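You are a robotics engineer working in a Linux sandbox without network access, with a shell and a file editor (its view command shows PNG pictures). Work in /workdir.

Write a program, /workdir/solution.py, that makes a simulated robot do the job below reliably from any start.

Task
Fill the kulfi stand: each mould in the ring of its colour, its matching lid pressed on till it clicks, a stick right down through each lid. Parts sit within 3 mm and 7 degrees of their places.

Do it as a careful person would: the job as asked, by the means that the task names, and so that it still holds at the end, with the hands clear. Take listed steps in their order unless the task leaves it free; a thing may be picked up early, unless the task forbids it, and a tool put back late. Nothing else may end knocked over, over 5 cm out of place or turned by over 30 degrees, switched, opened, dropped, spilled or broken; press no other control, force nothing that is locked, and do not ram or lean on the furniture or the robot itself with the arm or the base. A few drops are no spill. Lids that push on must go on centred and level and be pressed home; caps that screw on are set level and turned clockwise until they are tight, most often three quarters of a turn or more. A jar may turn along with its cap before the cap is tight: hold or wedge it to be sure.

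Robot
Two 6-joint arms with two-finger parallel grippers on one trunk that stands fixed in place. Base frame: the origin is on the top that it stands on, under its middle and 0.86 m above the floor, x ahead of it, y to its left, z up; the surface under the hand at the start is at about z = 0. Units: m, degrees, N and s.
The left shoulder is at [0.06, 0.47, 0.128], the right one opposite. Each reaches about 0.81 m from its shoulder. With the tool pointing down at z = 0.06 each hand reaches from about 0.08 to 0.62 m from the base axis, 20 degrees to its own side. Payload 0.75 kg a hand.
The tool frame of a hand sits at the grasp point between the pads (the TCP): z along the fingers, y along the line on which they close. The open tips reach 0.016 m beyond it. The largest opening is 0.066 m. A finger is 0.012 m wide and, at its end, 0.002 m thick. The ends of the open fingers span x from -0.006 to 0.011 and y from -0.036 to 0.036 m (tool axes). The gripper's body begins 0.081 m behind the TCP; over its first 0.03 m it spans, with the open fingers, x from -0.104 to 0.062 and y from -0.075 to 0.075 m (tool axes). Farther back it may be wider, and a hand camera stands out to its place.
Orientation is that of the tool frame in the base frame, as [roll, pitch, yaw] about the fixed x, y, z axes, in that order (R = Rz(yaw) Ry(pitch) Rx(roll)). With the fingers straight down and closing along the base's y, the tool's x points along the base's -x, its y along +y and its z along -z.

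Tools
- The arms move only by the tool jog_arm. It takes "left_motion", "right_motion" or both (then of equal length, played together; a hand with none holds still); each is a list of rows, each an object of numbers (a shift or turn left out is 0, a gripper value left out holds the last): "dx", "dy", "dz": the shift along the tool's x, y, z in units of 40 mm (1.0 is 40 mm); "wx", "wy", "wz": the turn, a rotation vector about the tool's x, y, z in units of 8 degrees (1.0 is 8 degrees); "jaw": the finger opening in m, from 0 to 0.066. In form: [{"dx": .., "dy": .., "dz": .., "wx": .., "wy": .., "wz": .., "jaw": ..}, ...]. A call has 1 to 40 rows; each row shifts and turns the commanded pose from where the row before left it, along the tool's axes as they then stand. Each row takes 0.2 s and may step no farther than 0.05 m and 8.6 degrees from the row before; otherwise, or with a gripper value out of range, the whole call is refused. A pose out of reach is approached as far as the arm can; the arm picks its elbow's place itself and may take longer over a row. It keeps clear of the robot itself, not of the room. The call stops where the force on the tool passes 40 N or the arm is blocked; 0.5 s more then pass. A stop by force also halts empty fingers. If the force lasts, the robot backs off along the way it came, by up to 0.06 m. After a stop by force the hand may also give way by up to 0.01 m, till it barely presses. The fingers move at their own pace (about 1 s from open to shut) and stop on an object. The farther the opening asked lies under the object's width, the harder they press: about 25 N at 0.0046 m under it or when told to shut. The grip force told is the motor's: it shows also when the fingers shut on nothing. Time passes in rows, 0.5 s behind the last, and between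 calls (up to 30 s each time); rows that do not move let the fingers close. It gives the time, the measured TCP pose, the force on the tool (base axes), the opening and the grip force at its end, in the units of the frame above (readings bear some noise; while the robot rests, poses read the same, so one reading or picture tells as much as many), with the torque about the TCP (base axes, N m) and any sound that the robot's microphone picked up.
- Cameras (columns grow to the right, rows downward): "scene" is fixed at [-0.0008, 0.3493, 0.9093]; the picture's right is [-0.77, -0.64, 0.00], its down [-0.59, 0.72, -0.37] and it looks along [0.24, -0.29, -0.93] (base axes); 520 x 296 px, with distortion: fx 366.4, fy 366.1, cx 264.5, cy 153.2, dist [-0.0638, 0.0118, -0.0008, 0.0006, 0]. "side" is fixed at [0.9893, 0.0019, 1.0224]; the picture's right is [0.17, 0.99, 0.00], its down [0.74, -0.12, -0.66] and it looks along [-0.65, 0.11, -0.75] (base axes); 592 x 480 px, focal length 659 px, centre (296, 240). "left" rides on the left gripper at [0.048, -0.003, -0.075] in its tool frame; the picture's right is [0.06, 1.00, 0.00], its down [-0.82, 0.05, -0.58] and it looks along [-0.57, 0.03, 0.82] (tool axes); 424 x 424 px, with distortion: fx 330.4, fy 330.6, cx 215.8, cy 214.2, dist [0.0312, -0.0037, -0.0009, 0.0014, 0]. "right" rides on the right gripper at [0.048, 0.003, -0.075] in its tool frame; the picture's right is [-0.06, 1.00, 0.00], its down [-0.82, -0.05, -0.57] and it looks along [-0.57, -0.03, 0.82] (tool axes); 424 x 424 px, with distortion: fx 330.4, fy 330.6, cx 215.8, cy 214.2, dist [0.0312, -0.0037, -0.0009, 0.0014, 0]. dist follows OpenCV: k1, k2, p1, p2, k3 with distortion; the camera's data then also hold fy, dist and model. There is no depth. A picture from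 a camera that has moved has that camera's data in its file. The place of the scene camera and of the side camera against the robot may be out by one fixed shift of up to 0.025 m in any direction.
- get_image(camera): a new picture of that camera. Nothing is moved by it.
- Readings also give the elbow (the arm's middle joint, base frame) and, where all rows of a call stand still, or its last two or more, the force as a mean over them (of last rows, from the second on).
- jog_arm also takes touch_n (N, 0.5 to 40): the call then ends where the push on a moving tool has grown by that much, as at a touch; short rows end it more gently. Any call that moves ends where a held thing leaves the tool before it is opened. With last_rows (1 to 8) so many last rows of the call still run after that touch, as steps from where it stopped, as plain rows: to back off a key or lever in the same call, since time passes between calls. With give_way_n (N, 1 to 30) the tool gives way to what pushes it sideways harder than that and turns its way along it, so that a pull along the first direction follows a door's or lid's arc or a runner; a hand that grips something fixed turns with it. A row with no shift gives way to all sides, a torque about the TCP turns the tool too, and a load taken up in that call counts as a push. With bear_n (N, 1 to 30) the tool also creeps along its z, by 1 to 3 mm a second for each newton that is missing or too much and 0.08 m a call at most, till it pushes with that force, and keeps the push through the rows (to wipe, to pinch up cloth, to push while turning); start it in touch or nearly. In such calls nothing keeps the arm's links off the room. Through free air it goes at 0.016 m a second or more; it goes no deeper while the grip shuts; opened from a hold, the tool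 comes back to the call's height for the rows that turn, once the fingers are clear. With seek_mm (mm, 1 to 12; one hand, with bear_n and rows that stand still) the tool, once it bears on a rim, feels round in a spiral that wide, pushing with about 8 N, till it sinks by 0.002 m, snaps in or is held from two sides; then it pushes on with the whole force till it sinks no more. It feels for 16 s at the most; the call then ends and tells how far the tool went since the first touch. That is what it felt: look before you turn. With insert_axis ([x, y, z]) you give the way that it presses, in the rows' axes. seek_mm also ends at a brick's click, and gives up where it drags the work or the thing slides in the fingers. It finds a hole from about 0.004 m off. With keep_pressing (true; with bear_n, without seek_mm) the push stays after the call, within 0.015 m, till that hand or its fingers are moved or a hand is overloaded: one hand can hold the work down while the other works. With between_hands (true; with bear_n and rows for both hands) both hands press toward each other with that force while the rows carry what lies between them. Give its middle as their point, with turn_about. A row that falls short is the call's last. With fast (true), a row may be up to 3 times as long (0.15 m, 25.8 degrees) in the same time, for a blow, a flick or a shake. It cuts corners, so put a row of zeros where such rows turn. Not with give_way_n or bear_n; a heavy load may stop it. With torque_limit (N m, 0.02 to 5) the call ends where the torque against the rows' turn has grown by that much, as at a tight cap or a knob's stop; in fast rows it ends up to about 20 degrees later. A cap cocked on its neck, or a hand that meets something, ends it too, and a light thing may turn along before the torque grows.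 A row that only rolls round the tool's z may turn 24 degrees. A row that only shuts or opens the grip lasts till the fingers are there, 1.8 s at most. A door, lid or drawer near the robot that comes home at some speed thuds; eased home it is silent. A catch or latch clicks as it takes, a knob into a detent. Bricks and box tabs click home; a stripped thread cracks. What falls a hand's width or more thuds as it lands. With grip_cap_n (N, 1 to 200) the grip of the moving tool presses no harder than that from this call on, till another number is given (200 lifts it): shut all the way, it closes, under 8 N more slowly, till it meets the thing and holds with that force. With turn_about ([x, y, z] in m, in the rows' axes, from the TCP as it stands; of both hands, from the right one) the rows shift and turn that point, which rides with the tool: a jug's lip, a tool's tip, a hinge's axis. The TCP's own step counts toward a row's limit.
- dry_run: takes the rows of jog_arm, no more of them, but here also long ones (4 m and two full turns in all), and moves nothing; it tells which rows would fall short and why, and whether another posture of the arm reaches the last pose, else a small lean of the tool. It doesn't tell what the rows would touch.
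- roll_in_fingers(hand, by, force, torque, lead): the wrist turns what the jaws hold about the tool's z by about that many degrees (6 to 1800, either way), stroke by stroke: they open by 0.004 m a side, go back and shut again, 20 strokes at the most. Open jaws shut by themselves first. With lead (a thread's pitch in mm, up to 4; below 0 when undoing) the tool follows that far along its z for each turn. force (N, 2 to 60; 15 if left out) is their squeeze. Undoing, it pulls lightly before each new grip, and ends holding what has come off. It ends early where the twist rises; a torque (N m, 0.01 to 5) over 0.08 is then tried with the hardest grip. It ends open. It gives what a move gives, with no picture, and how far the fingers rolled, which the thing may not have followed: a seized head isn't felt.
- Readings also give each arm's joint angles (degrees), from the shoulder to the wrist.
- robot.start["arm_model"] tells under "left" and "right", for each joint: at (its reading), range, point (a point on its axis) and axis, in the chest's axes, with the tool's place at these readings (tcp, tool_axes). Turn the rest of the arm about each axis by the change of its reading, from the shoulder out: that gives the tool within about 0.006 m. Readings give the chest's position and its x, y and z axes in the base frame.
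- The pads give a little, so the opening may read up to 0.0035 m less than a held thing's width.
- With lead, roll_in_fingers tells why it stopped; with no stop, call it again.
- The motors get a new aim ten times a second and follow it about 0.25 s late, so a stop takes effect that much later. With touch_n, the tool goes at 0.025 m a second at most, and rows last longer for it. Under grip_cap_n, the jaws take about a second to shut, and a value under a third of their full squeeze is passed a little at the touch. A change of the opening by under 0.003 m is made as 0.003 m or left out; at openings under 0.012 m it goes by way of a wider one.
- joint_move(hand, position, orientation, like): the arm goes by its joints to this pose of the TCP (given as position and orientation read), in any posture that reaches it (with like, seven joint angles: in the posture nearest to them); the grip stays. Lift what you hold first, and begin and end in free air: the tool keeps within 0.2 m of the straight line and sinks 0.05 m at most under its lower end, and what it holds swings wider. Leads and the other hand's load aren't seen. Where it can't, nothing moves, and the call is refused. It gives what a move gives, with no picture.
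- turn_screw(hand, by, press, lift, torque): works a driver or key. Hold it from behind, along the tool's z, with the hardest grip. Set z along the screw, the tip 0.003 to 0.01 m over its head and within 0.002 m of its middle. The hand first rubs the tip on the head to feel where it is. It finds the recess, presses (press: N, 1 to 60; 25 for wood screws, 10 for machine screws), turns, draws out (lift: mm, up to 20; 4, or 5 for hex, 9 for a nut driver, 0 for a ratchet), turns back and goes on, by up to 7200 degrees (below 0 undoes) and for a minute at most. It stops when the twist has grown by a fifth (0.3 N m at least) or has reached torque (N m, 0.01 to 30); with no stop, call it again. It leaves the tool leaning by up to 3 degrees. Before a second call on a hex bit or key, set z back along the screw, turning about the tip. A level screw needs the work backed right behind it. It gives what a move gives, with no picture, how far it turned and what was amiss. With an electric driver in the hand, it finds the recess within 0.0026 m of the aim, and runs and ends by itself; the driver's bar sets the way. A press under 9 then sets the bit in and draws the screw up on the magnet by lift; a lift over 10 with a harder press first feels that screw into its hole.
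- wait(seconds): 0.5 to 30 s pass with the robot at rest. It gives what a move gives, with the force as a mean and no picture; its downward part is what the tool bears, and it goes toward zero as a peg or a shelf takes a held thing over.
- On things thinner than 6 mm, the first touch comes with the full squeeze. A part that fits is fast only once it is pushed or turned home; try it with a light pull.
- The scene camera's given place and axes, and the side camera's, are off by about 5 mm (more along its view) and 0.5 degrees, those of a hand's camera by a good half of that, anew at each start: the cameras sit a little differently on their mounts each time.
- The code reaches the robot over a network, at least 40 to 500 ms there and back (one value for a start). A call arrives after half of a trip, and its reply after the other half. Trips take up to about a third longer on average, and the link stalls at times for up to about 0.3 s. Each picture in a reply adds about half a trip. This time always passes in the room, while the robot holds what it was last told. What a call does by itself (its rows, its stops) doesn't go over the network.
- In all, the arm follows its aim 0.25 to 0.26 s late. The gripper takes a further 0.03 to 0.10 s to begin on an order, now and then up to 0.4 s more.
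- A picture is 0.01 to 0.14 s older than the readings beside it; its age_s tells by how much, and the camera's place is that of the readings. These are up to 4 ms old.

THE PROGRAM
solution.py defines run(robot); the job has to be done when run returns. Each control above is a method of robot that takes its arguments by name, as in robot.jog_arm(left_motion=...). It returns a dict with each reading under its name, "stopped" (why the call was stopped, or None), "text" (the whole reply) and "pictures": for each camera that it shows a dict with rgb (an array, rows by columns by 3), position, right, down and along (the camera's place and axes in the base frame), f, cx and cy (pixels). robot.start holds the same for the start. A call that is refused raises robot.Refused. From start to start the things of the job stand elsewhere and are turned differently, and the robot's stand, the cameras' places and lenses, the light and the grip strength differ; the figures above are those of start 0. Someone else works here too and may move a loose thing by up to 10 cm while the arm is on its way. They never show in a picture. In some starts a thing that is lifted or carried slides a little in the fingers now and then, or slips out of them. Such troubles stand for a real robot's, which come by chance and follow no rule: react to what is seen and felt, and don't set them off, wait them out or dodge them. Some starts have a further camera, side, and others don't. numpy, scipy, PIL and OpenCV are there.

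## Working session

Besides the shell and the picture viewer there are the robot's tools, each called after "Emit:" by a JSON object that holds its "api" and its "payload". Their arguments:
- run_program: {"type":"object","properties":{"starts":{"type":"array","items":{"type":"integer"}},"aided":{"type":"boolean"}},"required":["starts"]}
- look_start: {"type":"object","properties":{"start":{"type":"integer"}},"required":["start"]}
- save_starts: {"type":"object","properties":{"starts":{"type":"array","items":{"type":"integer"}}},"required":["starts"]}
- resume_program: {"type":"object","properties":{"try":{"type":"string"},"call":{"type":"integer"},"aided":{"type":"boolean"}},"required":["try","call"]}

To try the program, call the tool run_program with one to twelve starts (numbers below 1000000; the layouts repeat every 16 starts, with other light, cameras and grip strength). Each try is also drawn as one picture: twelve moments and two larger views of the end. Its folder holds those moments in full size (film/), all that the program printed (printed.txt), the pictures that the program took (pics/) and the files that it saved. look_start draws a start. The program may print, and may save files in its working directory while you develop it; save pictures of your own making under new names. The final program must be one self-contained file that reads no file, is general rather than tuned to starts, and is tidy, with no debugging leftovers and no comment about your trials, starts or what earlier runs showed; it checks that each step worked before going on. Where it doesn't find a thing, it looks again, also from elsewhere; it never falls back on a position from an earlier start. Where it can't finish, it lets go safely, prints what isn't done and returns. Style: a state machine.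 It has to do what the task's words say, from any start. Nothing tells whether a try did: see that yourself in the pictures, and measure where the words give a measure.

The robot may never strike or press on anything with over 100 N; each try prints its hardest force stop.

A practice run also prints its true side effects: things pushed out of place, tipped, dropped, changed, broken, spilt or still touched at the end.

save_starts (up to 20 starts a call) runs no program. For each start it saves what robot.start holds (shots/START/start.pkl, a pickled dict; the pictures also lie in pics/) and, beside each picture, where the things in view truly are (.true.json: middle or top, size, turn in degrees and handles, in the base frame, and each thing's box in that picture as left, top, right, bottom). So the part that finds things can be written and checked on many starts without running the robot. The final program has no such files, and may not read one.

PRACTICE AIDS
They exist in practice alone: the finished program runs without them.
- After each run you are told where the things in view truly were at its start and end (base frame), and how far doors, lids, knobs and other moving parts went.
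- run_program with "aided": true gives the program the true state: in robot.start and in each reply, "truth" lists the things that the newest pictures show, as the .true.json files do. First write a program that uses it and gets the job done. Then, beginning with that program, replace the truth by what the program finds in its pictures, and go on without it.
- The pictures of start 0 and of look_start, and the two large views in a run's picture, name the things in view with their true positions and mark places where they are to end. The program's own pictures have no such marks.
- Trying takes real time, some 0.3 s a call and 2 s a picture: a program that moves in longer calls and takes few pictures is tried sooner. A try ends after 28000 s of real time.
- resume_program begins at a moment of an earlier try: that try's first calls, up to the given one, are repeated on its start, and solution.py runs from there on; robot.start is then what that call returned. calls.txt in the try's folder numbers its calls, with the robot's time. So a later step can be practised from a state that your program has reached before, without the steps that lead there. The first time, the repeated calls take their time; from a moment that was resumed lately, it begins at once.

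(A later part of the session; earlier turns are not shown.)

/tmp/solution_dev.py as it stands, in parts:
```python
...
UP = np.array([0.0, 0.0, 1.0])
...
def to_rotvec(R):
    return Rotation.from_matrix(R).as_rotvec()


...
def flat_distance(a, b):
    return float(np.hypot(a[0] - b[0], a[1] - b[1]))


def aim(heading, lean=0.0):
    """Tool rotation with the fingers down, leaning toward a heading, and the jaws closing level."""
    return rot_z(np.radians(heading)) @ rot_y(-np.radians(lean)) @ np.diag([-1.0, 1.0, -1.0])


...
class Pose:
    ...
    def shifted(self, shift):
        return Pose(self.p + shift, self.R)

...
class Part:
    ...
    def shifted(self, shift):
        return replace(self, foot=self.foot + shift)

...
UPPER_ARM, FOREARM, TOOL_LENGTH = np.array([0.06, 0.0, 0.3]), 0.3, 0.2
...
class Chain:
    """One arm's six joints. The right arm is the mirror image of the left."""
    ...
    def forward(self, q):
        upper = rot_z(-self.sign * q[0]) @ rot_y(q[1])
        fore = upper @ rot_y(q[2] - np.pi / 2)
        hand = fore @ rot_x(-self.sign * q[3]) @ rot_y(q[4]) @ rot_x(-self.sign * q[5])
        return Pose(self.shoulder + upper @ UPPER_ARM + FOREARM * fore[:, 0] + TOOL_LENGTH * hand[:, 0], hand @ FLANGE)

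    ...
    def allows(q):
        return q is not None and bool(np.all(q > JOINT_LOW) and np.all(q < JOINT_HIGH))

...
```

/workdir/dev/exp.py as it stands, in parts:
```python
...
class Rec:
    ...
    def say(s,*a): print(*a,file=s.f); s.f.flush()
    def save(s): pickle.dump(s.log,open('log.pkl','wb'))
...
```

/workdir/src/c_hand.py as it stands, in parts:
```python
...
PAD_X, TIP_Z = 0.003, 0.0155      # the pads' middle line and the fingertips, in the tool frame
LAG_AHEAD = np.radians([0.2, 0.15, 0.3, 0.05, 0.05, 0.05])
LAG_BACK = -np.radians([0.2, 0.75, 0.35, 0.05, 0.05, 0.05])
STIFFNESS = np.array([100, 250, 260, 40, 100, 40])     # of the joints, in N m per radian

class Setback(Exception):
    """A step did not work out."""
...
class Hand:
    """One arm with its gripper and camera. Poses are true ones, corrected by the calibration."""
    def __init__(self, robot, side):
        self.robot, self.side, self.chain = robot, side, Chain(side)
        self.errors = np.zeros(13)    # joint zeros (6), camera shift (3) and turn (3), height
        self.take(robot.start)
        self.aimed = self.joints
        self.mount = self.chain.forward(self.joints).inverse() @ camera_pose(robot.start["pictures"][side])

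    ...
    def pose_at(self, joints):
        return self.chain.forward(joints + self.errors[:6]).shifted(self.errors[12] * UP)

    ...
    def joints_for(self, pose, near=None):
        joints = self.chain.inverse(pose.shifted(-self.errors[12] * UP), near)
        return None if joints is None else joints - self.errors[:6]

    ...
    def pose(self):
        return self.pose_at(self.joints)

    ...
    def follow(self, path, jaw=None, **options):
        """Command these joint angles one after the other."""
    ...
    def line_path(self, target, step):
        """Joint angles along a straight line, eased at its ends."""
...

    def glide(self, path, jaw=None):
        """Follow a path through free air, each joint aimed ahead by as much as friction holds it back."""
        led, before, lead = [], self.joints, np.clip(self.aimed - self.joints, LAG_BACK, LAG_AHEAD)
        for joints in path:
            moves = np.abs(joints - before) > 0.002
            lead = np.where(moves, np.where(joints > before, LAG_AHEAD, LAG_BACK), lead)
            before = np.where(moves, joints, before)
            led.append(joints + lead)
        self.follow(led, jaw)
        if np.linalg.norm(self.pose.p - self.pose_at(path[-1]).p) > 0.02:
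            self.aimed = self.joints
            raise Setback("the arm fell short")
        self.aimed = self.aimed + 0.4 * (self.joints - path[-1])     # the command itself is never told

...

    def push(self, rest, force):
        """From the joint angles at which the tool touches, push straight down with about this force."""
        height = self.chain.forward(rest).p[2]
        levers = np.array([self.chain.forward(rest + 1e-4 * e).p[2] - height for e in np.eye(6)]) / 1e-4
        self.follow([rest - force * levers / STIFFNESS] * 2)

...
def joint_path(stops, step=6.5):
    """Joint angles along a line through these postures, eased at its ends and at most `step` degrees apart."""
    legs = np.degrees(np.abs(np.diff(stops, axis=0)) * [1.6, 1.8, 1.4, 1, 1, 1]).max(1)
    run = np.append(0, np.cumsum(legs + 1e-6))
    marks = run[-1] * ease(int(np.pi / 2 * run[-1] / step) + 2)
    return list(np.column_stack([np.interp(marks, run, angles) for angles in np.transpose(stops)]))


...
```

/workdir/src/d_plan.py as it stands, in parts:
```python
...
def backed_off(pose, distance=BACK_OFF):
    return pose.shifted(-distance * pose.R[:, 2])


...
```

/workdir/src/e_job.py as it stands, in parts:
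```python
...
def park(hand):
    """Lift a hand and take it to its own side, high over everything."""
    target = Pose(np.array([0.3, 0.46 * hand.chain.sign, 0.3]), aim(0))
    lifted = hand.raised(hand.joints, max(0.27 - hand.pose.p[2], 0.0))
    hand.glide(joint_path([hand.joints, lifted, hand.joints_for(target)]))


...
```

```bash
cd /workdir && ls runs | tail -12; grep -E '^ *[0-9]+ +[0-9]+ (APPROACH|SURVEY|PRESS|RECOVER|!!!)|heard' runs/013_start0/log.txt | head -80
```

```text
011_start1
011_start12
011_start2
012_start0
013_start0
013_start1
013_start11
013_start3
013_start4
013_start5
013_start7
013_start8
  1    7 SURVEY None 0
 19   43 APPROACH ('mould', 'red') 1
 40   98 APPROACH ('mould', 'green') 1
 63  130 APPROACH ('mould', 'blue') 1
 87  162 APPROACH ('mould', 'yellow') 1
105  198 SURVEY ('mould', 'yellow') 1
123  236 APPROACH ('mould', 'yellow') 2
123  236 !!! approach: the yellow mould cannot be reached
123  236 RECOVER ('mould', 'yellow') 2
125  258 SURVEY ('mould', 'yellow') 2
143  291 APPROACH ('mould', 'yellow') 3
143  291 !!! approach: the yellow mould cannot be reached
143  291 RECOVER ('mould', 'yellow') 3
145  309 SURVEY ('mould', 'yellow') 3
163  344 APPROACH ('mould', 'yellow') 4
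163  344 !!! approach: the yellow mould cannot be reached
163  344 RECOVER ('mould', 'yellow') 4
165  363 SURVEY ('mould', 'yellow') 4
183  400 APPROACH ('mould', 'yellow') 5
183  400 !!! approach: the yellow mould cannot be reached
183  400 RECOVER ('mould', 'yellow') 5
185  420 SURVEY ('mould', 'yellow') 5
203  453 APPROACH ('mould', 'yellow') 6
203  453 !!! approach: the yellow mould cannot be reached
203  453 RECOVER ('mould', 'yellow') 6
205  470 SURVEY ('mould', 'yellow') 6
223  505 APPROACH ('lid', 'red') 1
239  536 !!! set_down: the red lid does not go down
239  536 RECOVER ('lid', 'red') 1
251  549 PRESS ('lid', 'red') 2
255  555    # jog_arm {'heard': 'snap'}
259  560 APPROACH ('lid', 'green') 1
278  584 !!! set_down: the green lid does not go down
278  584 RECOVER ('lid', 'green') 1
288  595 !!! set_down: the green lid does not go down
288  595 RECOVER ('lid', 'green') 2
298  606 !!! set_down: the green lid does not go down
298  606 RECOVER ('lid', 'green') 3
311  620 PRESS ('lid', 'green') 4
320  632    # jog_arm {'heard': 'snap'}
324  636 APPROACH ('lid', 'blue') 1
350  677 PRESS ('lid', 'blue') 1
359  688    # jog_arm {'heard': 'snap'}
363  692 APPROACH ('stick', 'red') 1
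383  723 !!! set_down: the stick does not go in
383  723 RECOVER ('stick', 'red') 1
402  751 APPROACH ('stick', 'green') 1
423  786 !!! set_down: the stick does not go down
423  786 RECOVER ('stick', 'green') 1
439  813 !!! set_down: the stick does not go down
439  813 RECOVER ('stick', 'green') 2
449  828 !!! set_down: the stick does not go in
449  828 RECOVER ('stick', 'green') 3
459  847 !!! set_down: the stick does not go down
459  847 RECOVER ('stick', 'green') 4
469  863 !!! set_down: the stick does not go in
469  863 RECOVER ('stick', 'green') 5
471  866 SURVEY ('stick', 'green') 6
489  902 APPROACH ('stick', 'blue') 1
503  926 !!! set_down: the stick cannot be made out in the fingers
503  926 RECOVER ('stick', 'blue') 1
506  932 !!! carry: the stick cannot be made out in the fingers
506  932 RECOVER ('stick', 'blue') 2
509  938 !!! carry: the stick cannot be made out in the fingers
509  938 RECOVER ('stick', 'blue') 3
512  944 !!! carry: the stick cannot be made out in the fingers
512  944 RECOVER ('stick', 'blue') 4
517  951 !!! set_down: the stick has turned in the fingers
517  951 RECOVER ('stick', 'blue') 5
519  954    # jog_arm {'heard': 'thud'}
519  954 SURVEY ('stick', 'blue') 6
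538  998 !!! Not done: the mould at the yellow ring, the lid at the yellow ring, the stick at the blue ring, the stick at the yellow ring
```

```bash
cd /workdir && cat dev/t_fric.py; cat dev/replay.py
```

```text
from exp import *
import glob
def data(run):
    log=pickle.load(open(run+'/log.pkl','rb'))
    class R: start=log[0][2]
    H=Hand(R,'left'); C=H.chain; cmd=C.forward(H.joints); q=H.joints; calls=[]
    for i,(n,k,r) in enumerate(log[1:],1):
        if n=='jog_arm' and 'left_motion' in k:
            if r['stopped'] or any('out of reach' in a for a in r): break
            rows=[]
            for w in k['left_motion']:
                cmd=cmd@Pose(0.04*np.array([w['dx'],w['dy'],w['dz']]),from_rotvec(np.radians(8)*np.array([w['wx'],w['wy'],w['wz']]))); rows.append(cmd)
            H.take(r); calls.append([i,rows,H.joints.copy(),H.force,None,'jaw' in k['left_motion'][0] and len(rows)==1])
        if n=='get_image' and calls:
            calls[-1][4]=C.inverse(camera_pose(r['pictures']['left'])@H.mount.inverse(),H.joints)
    return C,q,calls
def grav(C,q):
    # levers of height of wrist and tool
    f=lambda q:(lambda P:np.array([(P.p-0.2*P.R[:,2])[2]*0.6+C.elbow(q)[2]*0.6+(P.p-0.1*P.R[:,2])[2]]))(C.forward(q))[0]
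    return np.array([f(q+1e-4*e)-f(q) for e in np.eye(6)])/1e-4
if __name__=='__main__':
  for run in sys.argv[1:]:
    C,q0,calls=data('/workdir/runs/'+run); calls=calls[:110]
    G=np.array([grav(C,c[2]) for c in calls]); Q=np.array([c[2] for c in calls])
    E=Pose(np.zeros(3),np.eye(3)); cq=[];last=q0
    for c in calls:
        qs=[]
        for P in c[1]: last=C.inverse(E@P,last); qs.append(last)
        cq.append(np.array(qs))
    creep=np.array([c[4]-c[2] for c in calls if c[4] is not None])
    print(run,len(calls),'creep rms',np.degrees(np.sqrt((creep**2).mean(0)))*10,'(0.1deg)')
    # Jacobian of E
    JE=np.zeros((len(calls),6,6))
    for a in range(6):
        e=np.zeros(6); e[a]=1e-4; Ee=Pose(e[:3],from_rotvec(e[3:]))
        JE[:,:,a]=[(C.inverse(Ee@c[1][-1],s[-1])-s[-1])/1e-4 for c,s in zip(calls,cq)]
    def model(x):
        half,k,hg=x[:6],x[6:12],x[12:18]; q=q0.copy(); out=[]
        for s,g in zip(cq,G):
            h=np.abs(half+hg*np.abs(g))
            for c in s: q=np.clip(q,c-k*g-h,c-k*g+h)
            out.append(q)
        return np.array(out)+JE@x[18:]
    x0=np.r_[np.radians([.2,.45,.3,.05,.05,.05]),np.zeros(18)]
    s=least_squares(lambda x:np.r_[(model(x)-Q).ravel()*1000,x[6:18]*3],x0,loss='soft_l1',x_scale=1e-3)
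    r=np.degrees(model(s.x)-Q)
    print('  half',np.degrees(s.x[:6]),'sag/lever',np.degrees(s.x[6:12]),'half/lever',np.degrees(s.x[12:18]),'E',s.x[18:21]*1000,np.degrees(s.x[21:]))
    print('  med|res|',np.median(np.abs(r),0),'90%',np.percentile(np.abs(r),90,axis=0),'mean lever',np.abs(G).mean(0))
from exp import *
class Replay:
    """Feeds the tour pictures of a logged run to a fresh Job."""
    class Refused(Exception): pass
def tour(run, first=0):
    log=pickle.load(open(f'/workdir/runs/{run}/log.pkl','rb'))
    R=Replay(); R.start=log[0][2]; J=Job(R)
    J.hand=H=Hand(R,'left'); views=[]; truth={}
    y0=None
    pics=[]
    for n,k,r in log[1:]:
        if 'left_position' in r: H.take(r)
        if n=='get_image' and k['camera']=='left':
            R.get_image=lambda camera,r=r: r
            pics.append((H.look(),r))
            if len(pics)==len(TOUR): break
    for v,r in pics:
        for t in r.get('truth',[]): truth[t['name'] if t['name']!='kulfi stick' else 'stick %.2f'%t['centre'][0]]=t
    y0=round([t for n,t in truth.items() if n.startswith('stick')][0]['centre'][1]+.224,2)
    J.stand=Stand(np.array([0.32,y0,RING_TOP]),90,dict(zip(COLOURS,[-1.5,-.5,.5,1.5]))); J.area=Area(J.stand); J.calibration=Calibration(H,J.stand)
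    views=[v for v,r in pics]
    for v in views: J.calibration.add(v)
    for v in views: v.camera=H.camera_at(v.joints)
    J.area=Area(J.stand); J.off=np.append(J.stand.centre[:2]-[0.32,y0],0)
    return J,views,truth,log
def true_of(J,truth,p):
    name={'mould':f'{p.colour} kulfi mould','lid':f'{p.colour} mould lid','stick':'kulfi stick'}[p.kind]
    ts=[t for t in truth.values() if t['name']==name]
    if not ts: return ''
    t=min(ts,key=lambda t:np.linalg.norm(t['centre']-p.middle))
    return f"err {(p.middle-J.off-t['centre'])*1000} tilt {p.tilt:.0f}/{t['tilt']}"
def all_views(run):
    """Every hand picture of a run with the calibration of its first tour: {call: (view, pose, truth list, gap)}"""
    J,views,truth,log=tour(run); H=J.hand; R=J.robot; out={}
    for i,(n,k,r) in enumerate(log):
        if i and 'left_position' in r: H.take(r)
        if n=='get_image' and k['camera']=='left':
            R.get_image=lambda camera,r=r: r
            v=H.look(); v.n=i; v.pose=H.pose; v.truth={t['name']+(' %.2f'%t['centre'][0] if 'stick' in t['name'] else ''):t for t in r.get('truth',[])}; v.gap=H.gap; out[i]=v
    return J,out,log
def crop(v,parts,c,half=45,s=4,marks=()):
    q=v.project(c); x0,y0=np.int32(q)-half
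    M=np.array([[s,0,-s*x0+ (s-1)/2],[0,s,-s*y0+(s-1)/2]],float)
    im=cv2.warpAffine(v.rgb[...,::-1].astype(np.uint8),M,(2*half*s,)*2,flags=cv2.INTER_CUBIC)
    dot=lambda u,col: cv2.circle(im,tuple(np.round((M@np.append(u,1))*8).astype(int).tolist()),8,col,-1,cv2.LINE_AA,3)
    for p,col in parts:
        for u in v.project(v.outline(p)[0])[::2]: dot(u,col)
    for pts,col in marks:
        for u in v.project(pts): dot(u,col)
    cv2.putText(im,str(getattr(v,'n','')),(4,16),0,0.5,(0,255,255),1)
    return im
def sheet(tiles,cols,name='/tmp/m.png'):
    tiles=list(tiles)
    while len(tiles)%cols: tiles.append(tiles[0]*0)
    cv2.imwrite(name,np.vstack([np.hstack(tiles[i:i+cols]) for i in range(0,len(tiles),cols)]))
```

```bash
cd /workdir && awk '$1>=87 && $1<=124' runs/013_start0/log.txt | cut -c1-230 | grep -v ' cal \|mv [12][0-9] '; ls runs/013_start0/a1[01]*
```

```text
 87  162     fit blue mould mid [319.6 102.3  55.6] ax [-0.   0.5 57.3] moved [-0.6 -0.1  0.6] seen 0.51 q 1.00 | err [ 1.5 -0.1  0.6] tilt 0/0
 87  162 APPROACH ('mould', 'yellow') 1
 89  172    # dry_run {'every row is in reach': ''}
 90  172     still True [92.2 98.4 18. ]
 90  172     fit yellow mould mid [131.  320.7  19.3] ax [-56.9   0.1   6.6] moved [ 0.3  0.9 -0.5] seen 0.78 q 0.64 | err [-1.1 -1.7  1.3] tilt 83/85
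 90  172 TAKE ('mould', 'yellow') 1
 91  174      mv 5 [142.3 312.7  53. ] hd -2 ln -17 lead [-2.6  1.  -2.4] F [1.3 0.  1.6] gap 65.8 q 
 92  174     still True [95.1 96.5  0.7]
 93  176      mv 6 [133.4 318.4  27. ] hd -2 ln -17 lead [-1.6  2.7 -2.2] F [1.5 0.2 2.6] gap 65.8 q 
 93  176     centred: miss [-0.3 -1.2  1. ]
 94  178      mv 1 [133.1 318.9  25.8] hd -2 ln -17 lead [-1.4  1.7 -0.5] F [ 0.7 -0.6  5. ] gap 36.3 q 
 95  180      mv 6 [133.8 317.3  74.5] hd -2 ln -17 lead [ 0.8 -0.6  4.6] F [ 0.6 -0.6 -2.9] gap 36.3 q 
 95  180 CARRY ('mould', 'yellow') 1
 96  187      mv 30 [218.  207.1  54.1] hd 65 ln -23 lead [ 1.1  1.7 -0.1] F [-0.1  0.8  1.2] gap 36.3 q [68, -13, 157, 57, -18, 67]
 97  187     fit yellow mould mid [222.3 202.9  47.7] ax [-27.5 -50.1   3.5] moved [ 0.8  0.1 -1.9] seen 0.79 q 0.74 | err [ 1.2 -0.5 -0.3] tilt 86/86
 97  187     fit yellow mould mid [222.3 202.9  47.7] ax [-27.5 -50.2   3.5] moved [ 0.9 -0.2 -2.1] seen 0.79 q 0.73 | err [ 1.2 -0.5 -0.3] tilt 87/86
 97  187     fit yellow mould mid [222.3 202.9  47.7] ax [-27.5 -50.1   3.5] moved [ 0.8  0.4 -1.8] seen 0.79 q 0.73 | err [ 1.2 -0.5 -0.3] tilt 86/86
 97  187     fit yellow mould mid [222.3 202.9  47.7] ax [-27.5 -50.2   3.5] moved [ 0.9 -0.5 -2.3] seen 0.79 q 0.73 | err [ 1.2 -0.5 -0.3] tilt 87/86
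 97  187     fit yellow mould mid [224.1 204.2  46.5] ax [-28.2 -49.7   4.4] moved [ 2.7  2.  -2.8] seen 0.79 q 0.69 | err [ 3.   0.8 -1.5] tilt 86/86
 97  187     fit yellow mould mid [222.3 202.9  47.7] ax [-27.4 -50.2   3.4] moved [ 1.  -0.9 -2.6] seen 0.79 q 0.73 | err [ 1.2 -0.5 -0.3] tilt 87/86
 97  187     fit yellow mould mid [222.3 202.9  47.6] ax [-27.6 -50.1   3.6] moved [ 0.9  1.2 -1.5] seen 0.79 q 0.75 | err [ 1.2 -0.6 -0.4] tilt 86/86
 97  187 SET_DOWN ('mould', 'yellow') 1
 98  189      mv 3 [219.2 207.8  38.7] hd 66 ln -26 lead [ 0.9  2.2 -2.6] F [0.2 0.  2.2] gap 36.3 q 
 99  189     fit yellow mould mid [223.6 203.1  32.6] ax [-28.2 -49.6   5.3] moved [0. 0. 0.] seen 0.79 q 0.75 | err [ 1.5 -1.3 -0.4] tilt 85/84
 99  189     fit yellow mould mid [223.6 203.1  32.6] ax [-28.2 -49.6   5.3] moved [-0.  -0.5 -0.2] seen 0.79 q 0.75 | err [ 1.5 -1.3 -0.4] tilt 85/84
 99  189     fit yellow mould mid [223.6 203.1  32.6] ax [-28.2 -49.6   5.4] moved [0.1 0.5 0.2] seen 0.79 q 0.75 | err [ 1.5 -1.3 -0.4] tilt 85/84
 99  189     fit yellow mould mid [223.6 203.1  32.6] ax [-28.2 -49.6   5.3] moved [-0.  -1.  -0.4] seen 0.79 q 0.75 | err [ 1.5 -1.3 -0.4] tilt 85/84
 99  189     fit yellow mould mid [225.1 204.1  31.6] ax [-28.8 -49.2   6. ] moved [ 1.7  2.1 -0.6] seen 0.78 q 0.62 | err [ 3.  -0.3 -1.4] tilt 84/84
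 99  189     fit yellow mould mid [223.6 203.1  32.6] ax [-28.2 -49.6   5.2] moved [ 0.1 -1.6 -0.7] seen 0.79 q 0.76 | err [ 1.5 -1.3 -0.4] tilt 85/84
 99  189     fit yellow mould mid [223.6 203.1  32.6] ax [-28.3 -49.5   5.4] moved [0.4 1.8 0.4] seen 0.79 q 0.73 | err [ 1.5 -1.3 -0.4] tilt 85/84
 99  189     centred: miss [-0.5 -0.3  6. ]
100  191      mv 4 [220.5 206.9  34.7] hd 66 ln -27 lead [-0.9  3.3 -4.3] F [-0.6  2.4  8.4] gap 36.2 q 
101  192      mv 2 [221.2 206.1  34.7] hd 66 ln -27 lead [-1.7  4.1 -5.9] F [-2.9  4.9 13.8] gap 36.2 q 
102  193      mv 2 [221.5 205.3  34.7] hd 66 ln -28 lead [-1.9  5.  -7.4] F [-2.9  6.4 13.2] gap 36.2 q 
103  194      mv 2 [221.9 204.8  34.6] hd 66 ln -28 lead [-2.3  5.4 -8.8] F [-4.   6.1 16.9] gap 36.2 q 
103  194     lowered: left 1.5 point [225.9 200.6  28.1]
104  196      mv 1 [230.  200.5  44.1] hd 68 ln -31 lead [-10.5   9.7 -18.3] F [-1.9  6.3 26.5] gap 62.1 q 
105  198      mv 4 [211.  223.8  70.1] hd 68 ln -32 lead [-2.1  1.3  1. ] F [ 0.3 -3.5 -1.7] gap 66.0 q 
105  198 SURVEY ('mould', 'yellow') 1
123  236   loose blue lid mid [394.7 272.   20.4] ax [ 1.3 -0.2 57.3] | err [-0.4  0.6  0.4] tilt 1/0
123  236   loose green lid mid [261.8 418.8  20.6] ax [ 1.1  1.9 57.3] | err [-2.3 -0.6  0.6] tilt 2/0
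123  236   loose yellow lid mid [481.7 103.9  18.4] ax [15.2  0.2 55.3] | err [1.6 1.5 0.4] tilt 15/16
123  236   loose yellow mould mid [258.5 184.6  27.2] ax [-16.8 -54.6   4.8] | err [ 0.4 -0.8  1.2] tilt 85/85
123  236   loose red lid mid [377.  394.9  20.4] ax [ 0.7  0.1 57.3] | err [-2.1  0.5  0.4] tilt 1/0
123  236   loose stick mid [358.6 -19.5  61. ] ax [ 0.1  0.1 57.3] | err [ 3.5  0.1 -1. ] tilt 0/1
123  236   loose stick mid [419.6 -19.9  60.4] ax [ 0.2  0.1 57.3] | err [ 4.5 -0.3 -1.6] tilt 0/1
123  236   loose stick mid [298.5 -20.   61.1] ax [-0.1  0.  57.3] | err [ 3.4 -0.4 -0.9] tilt 0/1
123  236   loose stick mid [238.4 -22.6  61. ] ax [-0.1  0.1 57.3] | err [ 3.3 -2.  -1. ] tilt 0/1
123  236   seated [('mould', 'red'), ('mould', 'green'), ('mould', 'blue')] cpu 14.1
123  236 APPROACH ('mould', 'yellow') 2
123  236 !!! approach: the yellow mould cannot be reached
123  236 RECOVER ('mould', 'yellow') 2
124  256      mv 1 [270.5 157.1 255.6] hd -30 ln -7 lead [-0.5 -0.9  0.9] F [-0.4  1.1 -0.7] gap 66.0 q 
runs/013_start0/a107_survey.jpg
runs/013_start0/a109_survey.jpg
runs/013_start0/a111_survey.jpg
runs/013_start0/a113_survey.jpg
runs/013_start0/a115_survey.jpg
runs/013_start0/a117_survey.jpg
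runs/013_start0/a119_survey.jpg
```

```bash
cd /workdir && cp -r src src_013 && python3 - <<'P'
import re
s=open('src/c_hand.py').read()
s=s.replace('''LAG_AHEAD = np.radians([0.2, 0.15, 0.3, 0.05, 0.05, 0.05])
LAG_BACK = -np.radians([0.2, 0.75, 0.35, 0.05, 0.05, 0.05])
STIFFNESS''','''PLAY = np.radians([0.13, 0.6, 0.42, 0.1, 0.17, 0.12])  # how far friction holds each joint behind its aim
SAG = np.radians([0.0, 0.72, 0.45, 0.0, 0.0, 0.0])     # how far the arm's weight pulls it off its aim
STIFFNESS''')
s=s.replace('''        self.aimed = self.joints
        self.mount =''','''        self.way = np.zeros(6)        # the direction in which each joint last moved
        self.aimed = self.led(self.joints)
        self.mount =''')
a=s.index('    def glide('); b=s.index('    def push(')
s=s[:a]+'''    def led(self, joints):
        """The aim that brings the arm to this posture in spite of its friction and weight."""
        reach = flat_distance(backed_off(self.chain.forward(joints), TOOL_LENGTH).p, self.chain.shoulder)
        return joints + (self.way * PLAY - SAG) * [1, reach / 0.35, 1, 1, 1, 1]

    def glide(self, path, jaw=None, learn=0.5, **options):
        """Follow a path through free air. The command is never told, so it is learnt from where the arm ends."""
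        aims, before = [], self.joints
        for joints in path:
            moves = np.abs(joints - before) > 0.001
            self.way, before = np.where(moves, np.sign(joints - before), self.way), np.where(moves, joints, before)
            aims.append(self.led(joints))
        self.follow(aims, jaw, **options)
        if np.linalg.norm(self.pose.p - self.pose_at(path[-1]).p) > 0.02:
            self.aimed = self.joints
            raise Setback("the arm fell short")
        self.aimed = self.aimed + learn * (self.joints - path[-1])

    def line(self, target, step=0.03, jaw=None, **options):
        self.glide(self.line_path(target, step), jaw, **options)

    def settle(self, target, onward, tolerance):
        """Come to rest exactly at a pose, with each joint already under way for a move in the direction `onward`."""
        goal, behind = (self.joints_for(target.shifted(-back * onward), self.joints) for back in (0.0, 0.005))
        if goal is None or behind is None:
            raise Setback("out of reach")
        start = behind + np.radians(0.35) * np.where(behind > goal, 1, -1)
        for _ in range(4):
            self.glide([*joint_path([self.joints, start], 2.5), start, *joint_path([start, goal], 1.0)], learn=1.0)
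            if np.linalg.norm(np.cross(self.pose.p - target.p, onward)) < tolerance:
                return

'''+s[b:]
open('src/c_hand.py','w').write(s)
P
cat > solution.py <<'P'
import sys; sys.path.insert(0,'/workdir/dev')
from exp import *
def run(robot):
    rb=Rec(robot); H=Hand(rb,'left'); O=Hand(rb,'right'); park(O)
    try:
        y0=0.25
        for x,y,hd,ln in ((0.32,0.352,0,0),(0.32,0.148,-45,0),(0.32,0.1,-60,25),(0.32,0.4,0,-20),(0.32,0.2,-90,-35),(0.32,0.05,-60,50),(0.32,0.28,-30,30),(0.32,0.22,90,-30)):
            T=Pose(np.array([x,y,0.215]),aim(hd,ln)); q=H.joints_for(T.shifted(0.02*UP))
            if not Chain.allows(q): rb.say('no',x,y,hd,ln); continue
            try:
                H.glide(joint_path([H.joints,q])); rb.say('--',x,y,hd,ln,np.degrees(q).round(),'arrive',(H.pose.p-T.p-0.02*UP)*1000)
                g=H.glide
                def gl(*a,**k):
                    g(*a,**k); rb.say('   settle',(H.pose.p-T.p)*1000,np.degrees(to_rotvec(H.pose.R@T.R.T)),np.degrees(H.joints-H.joints_for(T)), len(a[0]))
                H.glide=gl; H.settle(T,-UP,0.0003); H.glide=g
                for d,o in ((0.008,{}),(0.025,{'touch_n':10}),(0.085,{'touch_n':10})):
                    U=T.shifted(-d*UP); H.line(U,0.005,**o); rb.say('   down',d,(H.pose.p-U.p)*1000,np.degrees(to_rotvec(H.pose.R@T.R.T)),np.degrees(H.joints-H.joints_for(U)),H.force,H.reply['clock'])
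                H.line(T,0.015); rb.say('   up',(H.pose.p-T.p)*1000)
            except Setback as e: rb.say('setback',e); H.glide=g
    finally: rb.save()
P
python3 -c "
import sys; sys.path.insert(0,'dev'); import exp"
```

```text
(no output)
```

Emit:
{"api": "run_program", "payload": {"starts": [1,2,3], "aided": true}}

```text
start 1: the program ran to its end; ended at 172 s after 68 calls; force stops 0; side effects: none; picture: runs/014_start1/film.png
truly, at the start (base frame, m): red kulfi mould middle [0.184, 0.134, 0.046], turned -109.0 degrees; kulfi stick middle [0.236, -0.025, 0.062], turned -90.0 degrees; yellow kulfi mould middle [0.22, 0.335, 0.046], turned -90.0 degrees; kulfi stick middle [0.296, -0.024, 0.062], turned -90.0 degrees; green kulfi mould middle [0.22, 0.065, 0.046], turned -90.0 degrees; kulfi stick middle [0.356, -0.024, 0.062], turned -90.0 degrees; blue kulfi mould middle [0.22, 0.245, 0.046], turned -90.0 degrees; kulfi stick middle [0.416, -0.024, 0.062], turned -90.0 degrees; red mould lid middle [0.368, 0.439, 0.02], turned -80.0 degrees; yellow mould lid middle [0.422, 0.049, 0.02], turned 76.0 degrees; green mould lid middle [0.265, 0.415, 0.02], turned -90.0 degrees; blue mould lid middle [0.482, 0.277, 0.018], turned 76.0 degrees; coconut scraper crank middle [0.46, -0.177, 0.11], turned to 0.0 degrees (shut 0.0, open 360.0); grey parts board middle [0.325, 0.2, 0.024], turned -90.0 degrees; kulfi stand middle [0.32, 0.2, 0.032], turned -90.0 degrees; coconut half middle [0.24, -0.24, 0.025], turned -90.0 degrees
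truly, at the end (base frame, m): red kulfi mould middle [0.184, 0.134, 0.046], turned -109.0 degrees; kulfi stick middle [0.236, -0.025, 0.062], turned -90.0 degrees; yellow kulfi mould middle [0.22, 0.335, 0.046], turned -90.0 degrees; kulfi stick middle [0.296, -0.024, 0.062], turned -90.0 degrees; green kulfi mould middle [0.22, 0.065, 0.046], turned -90.0 degrees; kulfi stick middle [0.356, -0.024, 0.062], turned -90.0 degrees; blue kulfi mould middle [0.22, 0.245, 0.046], turned -90.0 degrees; kulfi stick middle [0.416, -0.024, 0.062], turned -90.0 degrees; red mould lid middle [0.368, 0.439, 0.02], turned -80.0 degrees; yellow mould lid middle [0.422, 0.049, 0.02], turned 76.0 degrees; green mould lid middle [0.265, 0.415, 0.02], turned -90.0 degrees; blue mould lid middle [0.482, 0.277, 0.018], turned 76.0 degrees; kulfi stand middle [0.32, 0.2, 0.032], turned -90.0 degrees; grey parts board middle [0.325, 0.2, 0.024], turned -90.0 degrees; spice box lid middle [0.3, -0.53, 0.072], turned -90.0 degrees; round spice box middle [0.3, -0.53, 0.028], turned -90.0 degrees
truly, parts that move: coconut scraper crank turns from 0 (shut) to 360 (open) degrees: 0 at the start, 0 to 0 on the way, 0 at the end; coffee mill crank turns from 0 (shut) to 360 (open) degrees: 0 at the start, 0 to 0 on the way, 0 at the end

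start 2: the program ran to its end; ended at 180 s after 73 calls; force stops 0; side effects: none; picture: runs/014_start2/film.png
truly, at the start (base frame, m): red kulfi mould middle [0.22, 0.155, 0.046], turned -90.0 degrees; kulfi stick middle [0.236, -0.024, 0.062], turned -90.0 degrees; yellow kulfi mould middle [0.18, 0.388, 0.046], turned 50.0 degrees; kulfi stick middle [0.296, -0.024, 0.062], turned -90.0 degrees; green kulfi mould middle [0.138, 0.058, 0.018], turned -66.0 degrees; kulfi stick middle [0.356, -0.024, 0.062], turned -90.0 degrees; blue kulfi mould middle [0.179, 0.234, 0.046], turned 127.0 degrees; kulfi stick middle [0.416, -0.024, 0.062], turned -90.0 degrees; red mould lid middle [0.355, 0.415, 0.02], turned -90.0 degrees; yellow mould lid middle [0.467, 0.111, 0.02], turned 76.0 degrees; green mould lid middle [0.265, 0.415, 0.02], turned -90.0 degrees; blue mould lid middle [0.461, 0.334, 0.02], turned -113.0 degrees; coconut scraper crank middle [0.46, -0.177, 0.11], turned to 0.0 degrees (shut 0.0, open 360.0); grey parts board middle [0.325, 0.2, 0.024], turned -90.0 degrees; kulfi stand middle [0.32, 0.2, 0.032], turned -90.0 degrees; rolling pin middle [0.35, 0.535, 0.019], turned -90.0 degrees
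truly, at the end (base frame, m): red kulfi mould middle [0.22, 0.155, 0.046], turned -90.0 degrees; kulfi stick middle [0.236, -0.024, 0.062], turned -90.0 degrees; yellow kulfi mould middle [0.18, 0.388, 0.046], turned 50.0 degrees; kulfi stick middle [0.296, -0.024, 0.062], turned -90.0 degrees; green kulfi mould middle [0.138, 0.058, 0.018], turned -66.0 degrees; kulfi stick middle [0.356, -0.024, 0.062], turned -90.0 degrees; blue kulfi mould middle [0.179, 0.234, 0.046], turned 127.0 degrees; kulfi stick middle [0.416, -0.024, 0.062], turned -90.0 degrees; red mould lid middle [0.355, 0.415, 0.02], turned -90.0 degrees; yellow mould lid middle [0.467, 0.111, 0.02], turned 76.0 degrees; green mould lid middle [0.265, 0.415, 0.02], turned -90.0 degrees; blue mould lid middle [0.461, 0.334, 0.02], turned -113.0 degrees; kulfi stand middle [0.32, 0.2, 0.032], turned -90.0 degrees; grey parts board middle [0.325, 0.2, 0.024], turned -90.0 degrees; spice box lid middle [0.3, -0.53, 0.072], turned -90.0 degrees; round spice box middle [0.3, -0.53, 0.028], turned -90.0 degrees
truly, parts that move: coconut scraper crank turns from 0 (shut) to 360 (open) degrees: 0 at the start, 0 to 0 on the way, 0 at the end; coffee mill crank turns from 0 (shut) to 360 (open) degrees: 0 at the start, 0 to 0 on the way, 0 at the end

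start 3: the program ran to its end; ended at 196 s after 73 calls; force stops 0; side effects: none; picture: runs/014_start3/film.png
truly, at the start (base frame, m): red kulfi mould middle [0.209, 0.131, 0.046], turned -54.0 degrees; kulfi stick middle [0.236, -0.024, 0.062], turned -90.0 degrees; yellow kulfi mould middle [0.126, 0.294, 0.019], turned 60.0 degrees; kulfi stick middle [0.296, -0.024, 0.062], turned -90.0 degrees; green kulfi mould middle [0.177, 0.008, 0.046], turned 102.0 degrees; kulfi stick middle [0.356, -0.024, 0.062], turned -90.0 degrees; blue kulfi mould middle [0.138, 0.222, 0.019], turned 91.0 degrees; kulfi stick middle [0.416, -0.025, 0.062], turned -90.0 degrees; red mould lid middle [0.375, 0.424, 0.02], turned 70.0 degrees; yellow mould lid middle [0.438, 0.041, 0.02], turned -117.0 degrees; green mould lid middle [0.265, 0.415, 0.02], turned -90.0 degrees; blue mould lid middle [0.461, 0.327, 0.02], turned 70.0 degrees; coconut scraper crank middle [0.46, -0.177, 0.11], turned to 0.0 degrees (shut 0.0, open 360.0); grey parts board middle [0.325, 0.2, 0.024], turned -90.0 degrees; coconut half middle [0.24, -0.24, 0.025], turned -90.0 degrees; kulfi stand middle [0.32, 0.2, 0.032], turned -90.0 degrees
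truly, at the end (base frame, m): red kulfi mould middle [0.209, 0.131, 0.046], turned -54.0 degrees; kulfi stick middle [0.236, -0.024, 0.062], turned -90.0 degrees; yellow kulfi mould middle [0.126, 0.294, 0.019], turned 60.0 degrees; kulfi stick middle [0.296, -0.024, 0.062], turned -90.0 degrees; green kulfi mould middle [0.177, 0.008, 0.046], turned 102.0 degrees; kulfi stick middle [0.356, -0.024, 0.062], turned -90.0 degrees; blue kulfi mould middle [0.138, 0.222, 0.019], turned 91.0 degrees; kulfi stick middle [0.416, -0.025, 0.062], turned -90.0 degrees; red mould lid middle [0.375, 0.424, 0.02], turned 70.0 degrees; yellow mould lid middle [0.438, 0.041, 0.02], turned -117.0 degrees; green mould lid middle [0.265, 0.415, 0.02], turned -90.0 degrees; blue mould lid middle [0.461, 0.327, 0.02], turned 70.0 degrees; kulfi stand middle [0.32, 0.2, 0.032], turned -90.0 degrees; grey parts board middle [0.325, 0.2, 0.024], turned -90.0 degrees; spice box lid middle [0.3, -0.53, 0.072], turned -90.0 degrees; round spice box middle [0.3, -0.53, 0.028], turned -90.0 degrees
truly, parts that move: coconut scraper crank turns from 0 (shut) to 360 (open) degrees: 0 at the start, 0 to 0 on the way, 0 at the end; lime press lever turns from 0 (shut) to 100 (open) degrees: 100 at the start, 100 to 100 on the way, 100 at the end; coffee mill crank turns from 0 (shut) to 360 (open) degrees: 0 at the start, 0 to 0 on the way, 0 at the end
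```

```bash
cd /workdir && cut -c1-150 runs/014_start1/log.txt; for s in 2 3; do grep -E 'down|setback|--' runs/014_start$s/log.txt | cut -c1-45; done
```

```text
-- 0.32 0.352 0 0 [ 24. -14. 104.  -0.  90.  24.] arrive [ 0.  -1.4 -1.5]
   settle [ 0.2  0.9 -0.7] [ 0.2  0.1 -0. ] [-0.08  0.09  0.05 -0.14  0.04 -0.07] 9
   settle [-0.4 -1.1 -0.3] [-0.1  0.  -0.1] [ 0.17 -0.01  0.06  0.09 -0.1   0.06] 8
   settle [ 0.1  0.8 -0. ] [ 0.1 -0.2 -0.1] [-0.03 -0.14  0.13 -0.17 -0.13 -0.12] 8
   settle [ 0.3  0.  -0.6] [-0.1 -0.1 -0.1] [-0.06 -0.03  0.14  0.05 -0.25 -0.16] 8
   down 0.008 [-0.1 -0.5  0.8] [0.1 0.3 0.5] [ 0.07  0.21 -0.36  0.04  0.46  0.57] [ 0.1 -0.3  2.3] 18.6
   down 0.025 [-0.6 -0.   0.2] [-0.1  0.3 -0.1] [-0.1   0.04 -0.08  0.22  0.27 -0.23] [ 0.3 -0.5  2.1] 20.2
   down 0.085 [-0.3 -0.7  1.3] [ 0.2  0.2 -0. ] [ 0.22  0.09 -0.35 -0.1   0.53  0.26] [0.2 0.5 2.4] 24.3
   up [-0.4  0.1 -0.5]
-- 0.32 0.148 -45 0 [51. 11. 75. -0. 94.  6.] arrive [0.7 0.5 0.8]
   settle [ 0.4 -0.4 -0.2] [-0. -0. -0.] [-0.01  0.11 -0.12 -0.    0.01 -0.01] 9
   settle [ 0.4 -0.1  0.4] [0.14 0.   0.1 ] [ 0.01  0.15 -0.28 -0.09  0.24  0.11] 8
   settle [-0.5  0.4  0.5] [-0.28 -0.14 -0.1 ] [-0.01 -0.34  0.38  0.07 -0.34 -0.11] 7
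   settle [ 1.1  0.4 -0.6] [0.21 0.07 0.1 ] [-0.12  0.22 -0.19 -0.08  0.18 -0.02] 8
   down 0.008 [-1.4 -0.4  0.4] [ 0.    0.14 -0.2 ] [ 0.13 -0.05 -0.    0.11  0.15 -0.07] [ 3.4 -4.3  1.1] 40.3
   down 0.025 [ 1.1  0.2 -0.3] [-0.28 -0.14 -0.  ] [-0.17 -0.1   0.2   0.07 -0.41 -0.17] [-0.4 -0.6  2.1] 42.3
   down 0.085 [-0.4 -0.7 -0.8] [ 0.28  0.28 -0.  ] [ 0.08  0.35 -0.34  0.04  0.39  0.07] [-0.8 -0.2  2. ] 46.4
   up [ 0.6 -0.   1. ]
-- 0.32 0.1 -60 25 [54.  2. 90.  3. 63. -7.] arrive [ 0.1  0.8 -0.3]
   settle [ 0.7 -0.4 -0.4] [ 0.   -0.21  0.08] [ 0.05  0.08  0.01 -0.24 -0.21  0.16] 9
   settle [-0.6  0.7 -0.2] [-0.1   0.36  0.03] [-0.15 -0.09  0.12  0.42  0.12 -0.18] 8
   settle [-1.2 -1.5 -0.6] [-0.   0.  -0.2] [ 0.24  0.11 -0.02 -0.02 -0.09  0.04] 8
   settle [1.4 0.7 0.4] [ 0.  -0.   0.2] [-0.19  0.04 -0.12 -0.01  0.08  0.01] 8
   down 0.008 [-0.2  0.2 -0.6] [ 0.09  0.05 -0.1 ] [-0.01  0.02  0.06  0.04  0.02 -0.13] [0.6 0.  2.7] 61.4
   down 0.025 [ 0.3 -0.4  0.9] [ 0.   0.  -0.1] [-0.02  0.07 -0.26  0.06  0.2  -0.14] [ 0.  -0.8  1. ] 63.0
   down 0.085 [-1.4  0.4  0.2] [ 0.09  0.05 -0.2 ] [ 0.1  -0.16  0.15  0.04  0.12 -0.12] [ 0.1 -0.3  1.4] 67.2
   up [-0.3  0.2  0.4]
-- 0.32 0.4 0 -20 [ 12.  -5.  96.   4. 108.  13.] arrive [ 0.4 -0.6  1. ]
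   settle [0.  0.  0.4] [-0.28  0.   -0.1 ] [-0.14 -0.04 -0.03  0.19  0.03 -0.26] 9
   down 0.008 [-1.   0.2 -0.5] [ 0.38  0.   -0.04] [ 0.22 -0.13  0.24 -0.29 -0.05  0.23] [-0.2  0.7  1.1] 77.3
   down 0.025 [-0.1  0.9 -0.3] [ 0.28  0.1  -0.  ] [-0.    0.06  0.02 -0.24  0.08  0.05] [0.7 0.4 3.3] 79.0
   down 0.085 [ 0.5  0.1 -0.1] [0.09 0.1  0.27] [-0.05  0.16 -0.14  0.01  0.09  0.24] [-0.2 -0.3  2.5] 83.1
   up [1.  0.1 0.8]
-- 0.32 0.2 -90 -35 [ 56.  21.  66. -22. 121. -41.] arrive [-0.3 -1.1 -0.1]
   settle [-0.1 -1.2 -0.3] [-0.   -0.08 -0.26] [ 0.17  0.12 -0.12 -0.1  -0.07 -0.07] 9
   settle [0.8 1.  0.1] [-0.1   0.16  0.31] [-0.28 -0.   -0.05  0.19  0.07  0.  ] 8
   settle [ 0.1  0.4 -0.3] [-0.   -0.16 -0.11] [ 0.03 -0.14  0.28 -0.13 -0.24  0.01] 8
   settle [-1.4 -0.4 -0.1] [ 0.3   0.08 -0.24] [ 0.26  0.03  0.09 -0.13  0.17 -0.05] 8
   down 0.008 [ 0.  -0.4  0.1] [0.1  0.08 0.16] [-0.01  0.19 -0.28  0.05  0.25  0.07] [ 0.3 -0.6  1.9] 100.0
   down 0.025 [-0.3 -0.2  0.5] [0.1  0.08 0.16] [ 0.01  0.11 -0.22  0.06  0.29  0.07] [0.9 0.  2.6] 101.7
   down 0.085 [ 0.2  0.  -0. ] [-0.4 -0.  -0. ] [-0.1  -0.2   0.17  0.18 -0.33 -0.05] [ 0.5 -0.7  1.1] 105.8
   up [ 0.2 -0.2  1.7]
-- 0.32 0.05 -60 50 [ 57.  -2. 105.   4.  27.  -5.] arrive [ 0.2  0.7 -2.9]
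   settle [ 0.1  0.3 -1.4] [ 0.1  -0.38  0.06] [ 0.13  0.01  0.33 -0.9  -0.47  0.64] 8
   settle [-0.6  1.  -0.3] [0.01 0.38 0.02] [-0.12 -0.14  0.12  0.64  0.25 -0.4 ] 8
   settle [-0.1 -0.5 -0.1] [ 0.15 -0.06 -0.05] [ 0.09  0.1  -0.15 -0.32  0.14  0.22] 8
   settle [ 0.4 -0.  -0.2] [-0.03  0.06 -0.08] [-0.12  0.05 -0.02  0.48 -0.01 -0.51] 7
   down 0.008 [ 0.2 -0.4  1.3] [-0.09 -0.05 -0.  ] [ 0.01 -0.02 -0.18 -0.03  0.1   0.04] [-0.5 -0.3  2.9] 123.2
   down 0.025 [-0.7 -0.6 -0.3] [ 0.  0. -0.] [ 0.15  0.04  0.01 -0.35 -0.07  0.43] [-0.5  0.2  1.9] 125.0
   down 0.085 [0.8 0.1 0.8] [-0.06  0.11 -0.15] [-0.24 -0.02 -0.15  2.37  0.28 -2.5 ] [ 0.2 -0.8  2.7] 129.2
   up [-0.6  0.3 -1.2]
-- 0.32 0.28 -30 30 [ 39. -26. 119.  -5.  57.  11.] arrive [-0.2  0.3  0.9]
   settle [-0.8  0.2  0.6] [ 0.05  0.09 -0.1 ] [ 0.03 -0.11 -0.06  0.08  0.27 -0.12] 9
   settle [-0.4  0.1  0.4] [-0.25 -0.09  0.4 ] [ 0.11 -0.19  0.13 -0.18 -0.12  0.63] 8
   settle [ 0.6 -0.8 -0.6] [ 0.   0.  -0.2] [-0.03  0.2  -0.03  0.13 -0.19 -0.26] 8
   settle [-0.1  0.8  0. ] [ 0.25  0.09 -0.1 ] [-0.08  0.01 -0.07 -0.02  0.27 -0.23] 8
   down 0.008 [ 0.  -0.4  0.1] [ 0.17 -0.22  0.05] [ 0.31  0.02 -0.   -0.53 -0.04  0.52] [-0.5 -1.   1.6] 144.7
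   down 0.025 [-1.   0.2 -0.1] [ 0.07 -0.04 -0.05] [ 0.17 -0.17  0.15 -0.17  0.05  0.17] [0.4 0.  1.3] 146.3
   down 0.085 [ 0.3 -0.2  1.1] [-0.08  0.04  0.15] [-0.01 -0.03 -0.21  0.05  0.23  0.11] [ 0.8 -0.1  2.8] 150.4
   up [-1.2  0.4  0. ]
-- 0.32 0.22 90 -30 [ 30. -11. 106.  27.  71. 114.] arrive [ 0.9  0.1 -0.3]
   settle [ 0.7  0.6 -0.5] [ 0.1  -0.26  0.05] [-0.03 -0.05  0.11 -0.18 -0.24 -0.07] 9
   settle [-0.1 -0.1 -0.3] [0.1  0.17 0.  ] [ 0.03  0.11 -0.09 -0.04  0.14  0.11] 8
   down 0.008 [ 0.4 -0.3  0.5] [ 0.1   0.09 -0.05] [ 0.03  0.15 -0.29 -0.09  0.23  0.12] [0.2 0.8 2.8] 164.3
   down 0.025 [-0.9 -0.7  0.3] [ 0.    0.17 -0.2 ] [ 0.12  0.05 -0.11  0.06  0.23  0.02] [-0.7 -0.2  1.9] 166.0
   down 0.085 [-0.4 -0.7  0.8] [-0.    0.17 -0.  ] [ 0.1   0.01 -0.18 -0.04  0.24  0.27] [0.5 0.  2.1] 170.1
   up [0.1 0.7 0.2]
-- 0.32 0.352 0 0 [ 24. -14. 104.  -0.  90.  
   down 0.008 [ 0.7 -0.7 -0.4] [-0.1  0.2  0.
   down 0.025 [-0.1  1.6 -1.5] [0.1 0.1 0.3] 
   down 0.085 [-0.1 -0.6  0.4] [ 0.2  0.4 -0.
-- 0.32 0.148 -45 0 [51. 11. 75. -0. 94.  6.]
   down 0.008 [ 0.8  0.3 -1.1] [-0.14 -0.    
   down 0.025 [-0.7 -0.6 -1.6] [-0.07  0.07 -
   down 0.085 [-0.5 -0.5 -0. ] [-0.07  0.07 -
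-- 0.32 0.1 -60 25 [54.  2. 90.  3. 63. -7.] 
   down 0.008 [ 0.2 -0.3  0.4] [0.09 0.05 0.1
   down 0.025 [ 0.5 -0.4  0.6] [0.09 0.05 0.1
   down 0.085 [-0.3 -0.2 -0.2] [ 0.09  0.05 -
-- 0.32 0.4 0 -20 [ 12.  -5.  96.   4. 108.  
   down 0.008 [ 0.  -0.2  1. ] [ 0.09 -0.2  -
   down 0.025 [ 0.3  1.4 -0.1] [-0.38  0.1   
   down 0.085 [ 0.1 -0.7  0.5] [ 0.09  0.2  -
-- 0.32 0.2 -90 -35 [ 56.  21.  66. -22. 121.
   down 0.008 [-0.4  0.1 -0.4] [ 0.2   0.08 -
   down 0.025 [-1.4 -0.4 -1.2] [-0.1   0.41 -
   down 0.085 [-0.1 -0.7  0.5] [ 0.    0.33 -
-- 0.32 0.05 -60 50 [ 57.  -2. 105.   4.  27.
   down 0.008 [-1.3  0.5  0. ] [-0.  -0.  -0.
   down 0.025 [-0.4  0.4 -0.5] [ 0.02  0.16 -
   down 0.085 [-0.2 -0.6  1.3] [-0.1   0.17 -
-- 0.32 0.28 -30 30 [ 39. -26. 119.  -5.  57.
   down 0.008 [-0.6 -0.9  0.2] [-0.  -0.  -0.
   down 0.025 [-0.3 -0.4  0. ] [-0.07  0.04 -
   down 0.085 [ 0.5  1.1 -0.4] [ 0.  -0.   0.
-- 0.32 0.22 90 -30 [ 30. -11. 106.  27.  71.
   down 0.008 [-0.2 -0.5 -1.1] [-0.   -0.09 -
   down 0.025 [-0.  -0.2  0.7] [ 0.1  -0.17 -
   down 0.085 [-0.2  0.3  0.1] [-0.1   0.09 -
-- 0.32 0.352 0 0 [ 24. -14. 104.  -0.  90.  
   down 0.008 [ 0.8 -0.3  0.5] [0.2 0.3 0.1] 
   down 0.025 [ 1.4 -0.3  0.7] [ 0.1  0.2 -0.
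   down 0.085 [0.6 0.3 0.5] [0.1 0.1 0.1] [-0
-- 0.32 0.148 -45 0 [51. 11. 75. -0. 94.  6.]
   down 0.008 [0.3 0.3 0.5] [-0.   -0.14 -0.4
   down 0.025 [ 1.   1.3 -0.6] [-0.14  0.14  
   down 0.085 [-0.1  0.5 -0.1] [0.21 0.35 0.2
-- 0.32 0.1 -60 25 [54.  2. 90.  3. 63. -7.] 
   down 0.008 [ 0.6 -0.4 -1.4] [ 0.13  0.18 -
   down 0.025 [ 0.8 -0.3  1.1] [0.17 0.1  0.1
   down 0.085 [ 0.6 -1.7  0.4] [-0.22 -0.02 -
-- 0.32 0.4 0 -20 [ 12.  -5.  96.   4. 108.  
   down 0.008 [-0.3  0.5 -0.2] [-0.09  0.1  -
   down 0.025 [-1.1  0.7  0.9] [0.28 0.   0.1
   down 0.085 [0.5 0.  0.5] [-0.19  0.1  -0.2
-- 0.32 0.2 -90 -35 [ 56.  21.  66. -22. 121.
   down 0.008 [ 0.9 -0.3  0.9] [ 0.1  -0.08  
   down 0.025 [ 0.1 -0.4 -1.1] [ 0.2 -0.  -0.
   down 0.085 [-0.6  0.4  1.3] [ 0.2   0.08 -
-- 0.32 0.05 -60 50 [ 57.  -2. 105.   4.  27.
   down 0.008 [-0.4  0.9  0.3] [-0.01  0.22 -
   down 0.025 [-0.6 -1.5 -0.1] [-0.01  0.22 -
   down 0.085 [ 1.9  0.1 -0.4] [-0.29 -0.09  
-- 0.32 0.28 -30 30 [ 39. -26. 119.  -5.  57.
   down 0.008 [ 0.8  0.7 -0.4] [ 0.15 -0.09  
   down 0.025 [ 0.  -0.1 -0.4] [-0.08  0.04  
   down 0.085 [0.4 0.6 0.2] [-0.27  0.04  0.0
-- 0.32 0.22 90 -30 [ 30. -11. 106.  27.  71.
   down 0.008 [ 0.2 -0.5 -0.1] [0.1  0.35 0. 
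   down 0.025 [2.  0.1 0.3] [-0.    0.35  0.3
   down 0.085 [-1.4 -0.5 -0.1] [ 0.2   0.09 -
```

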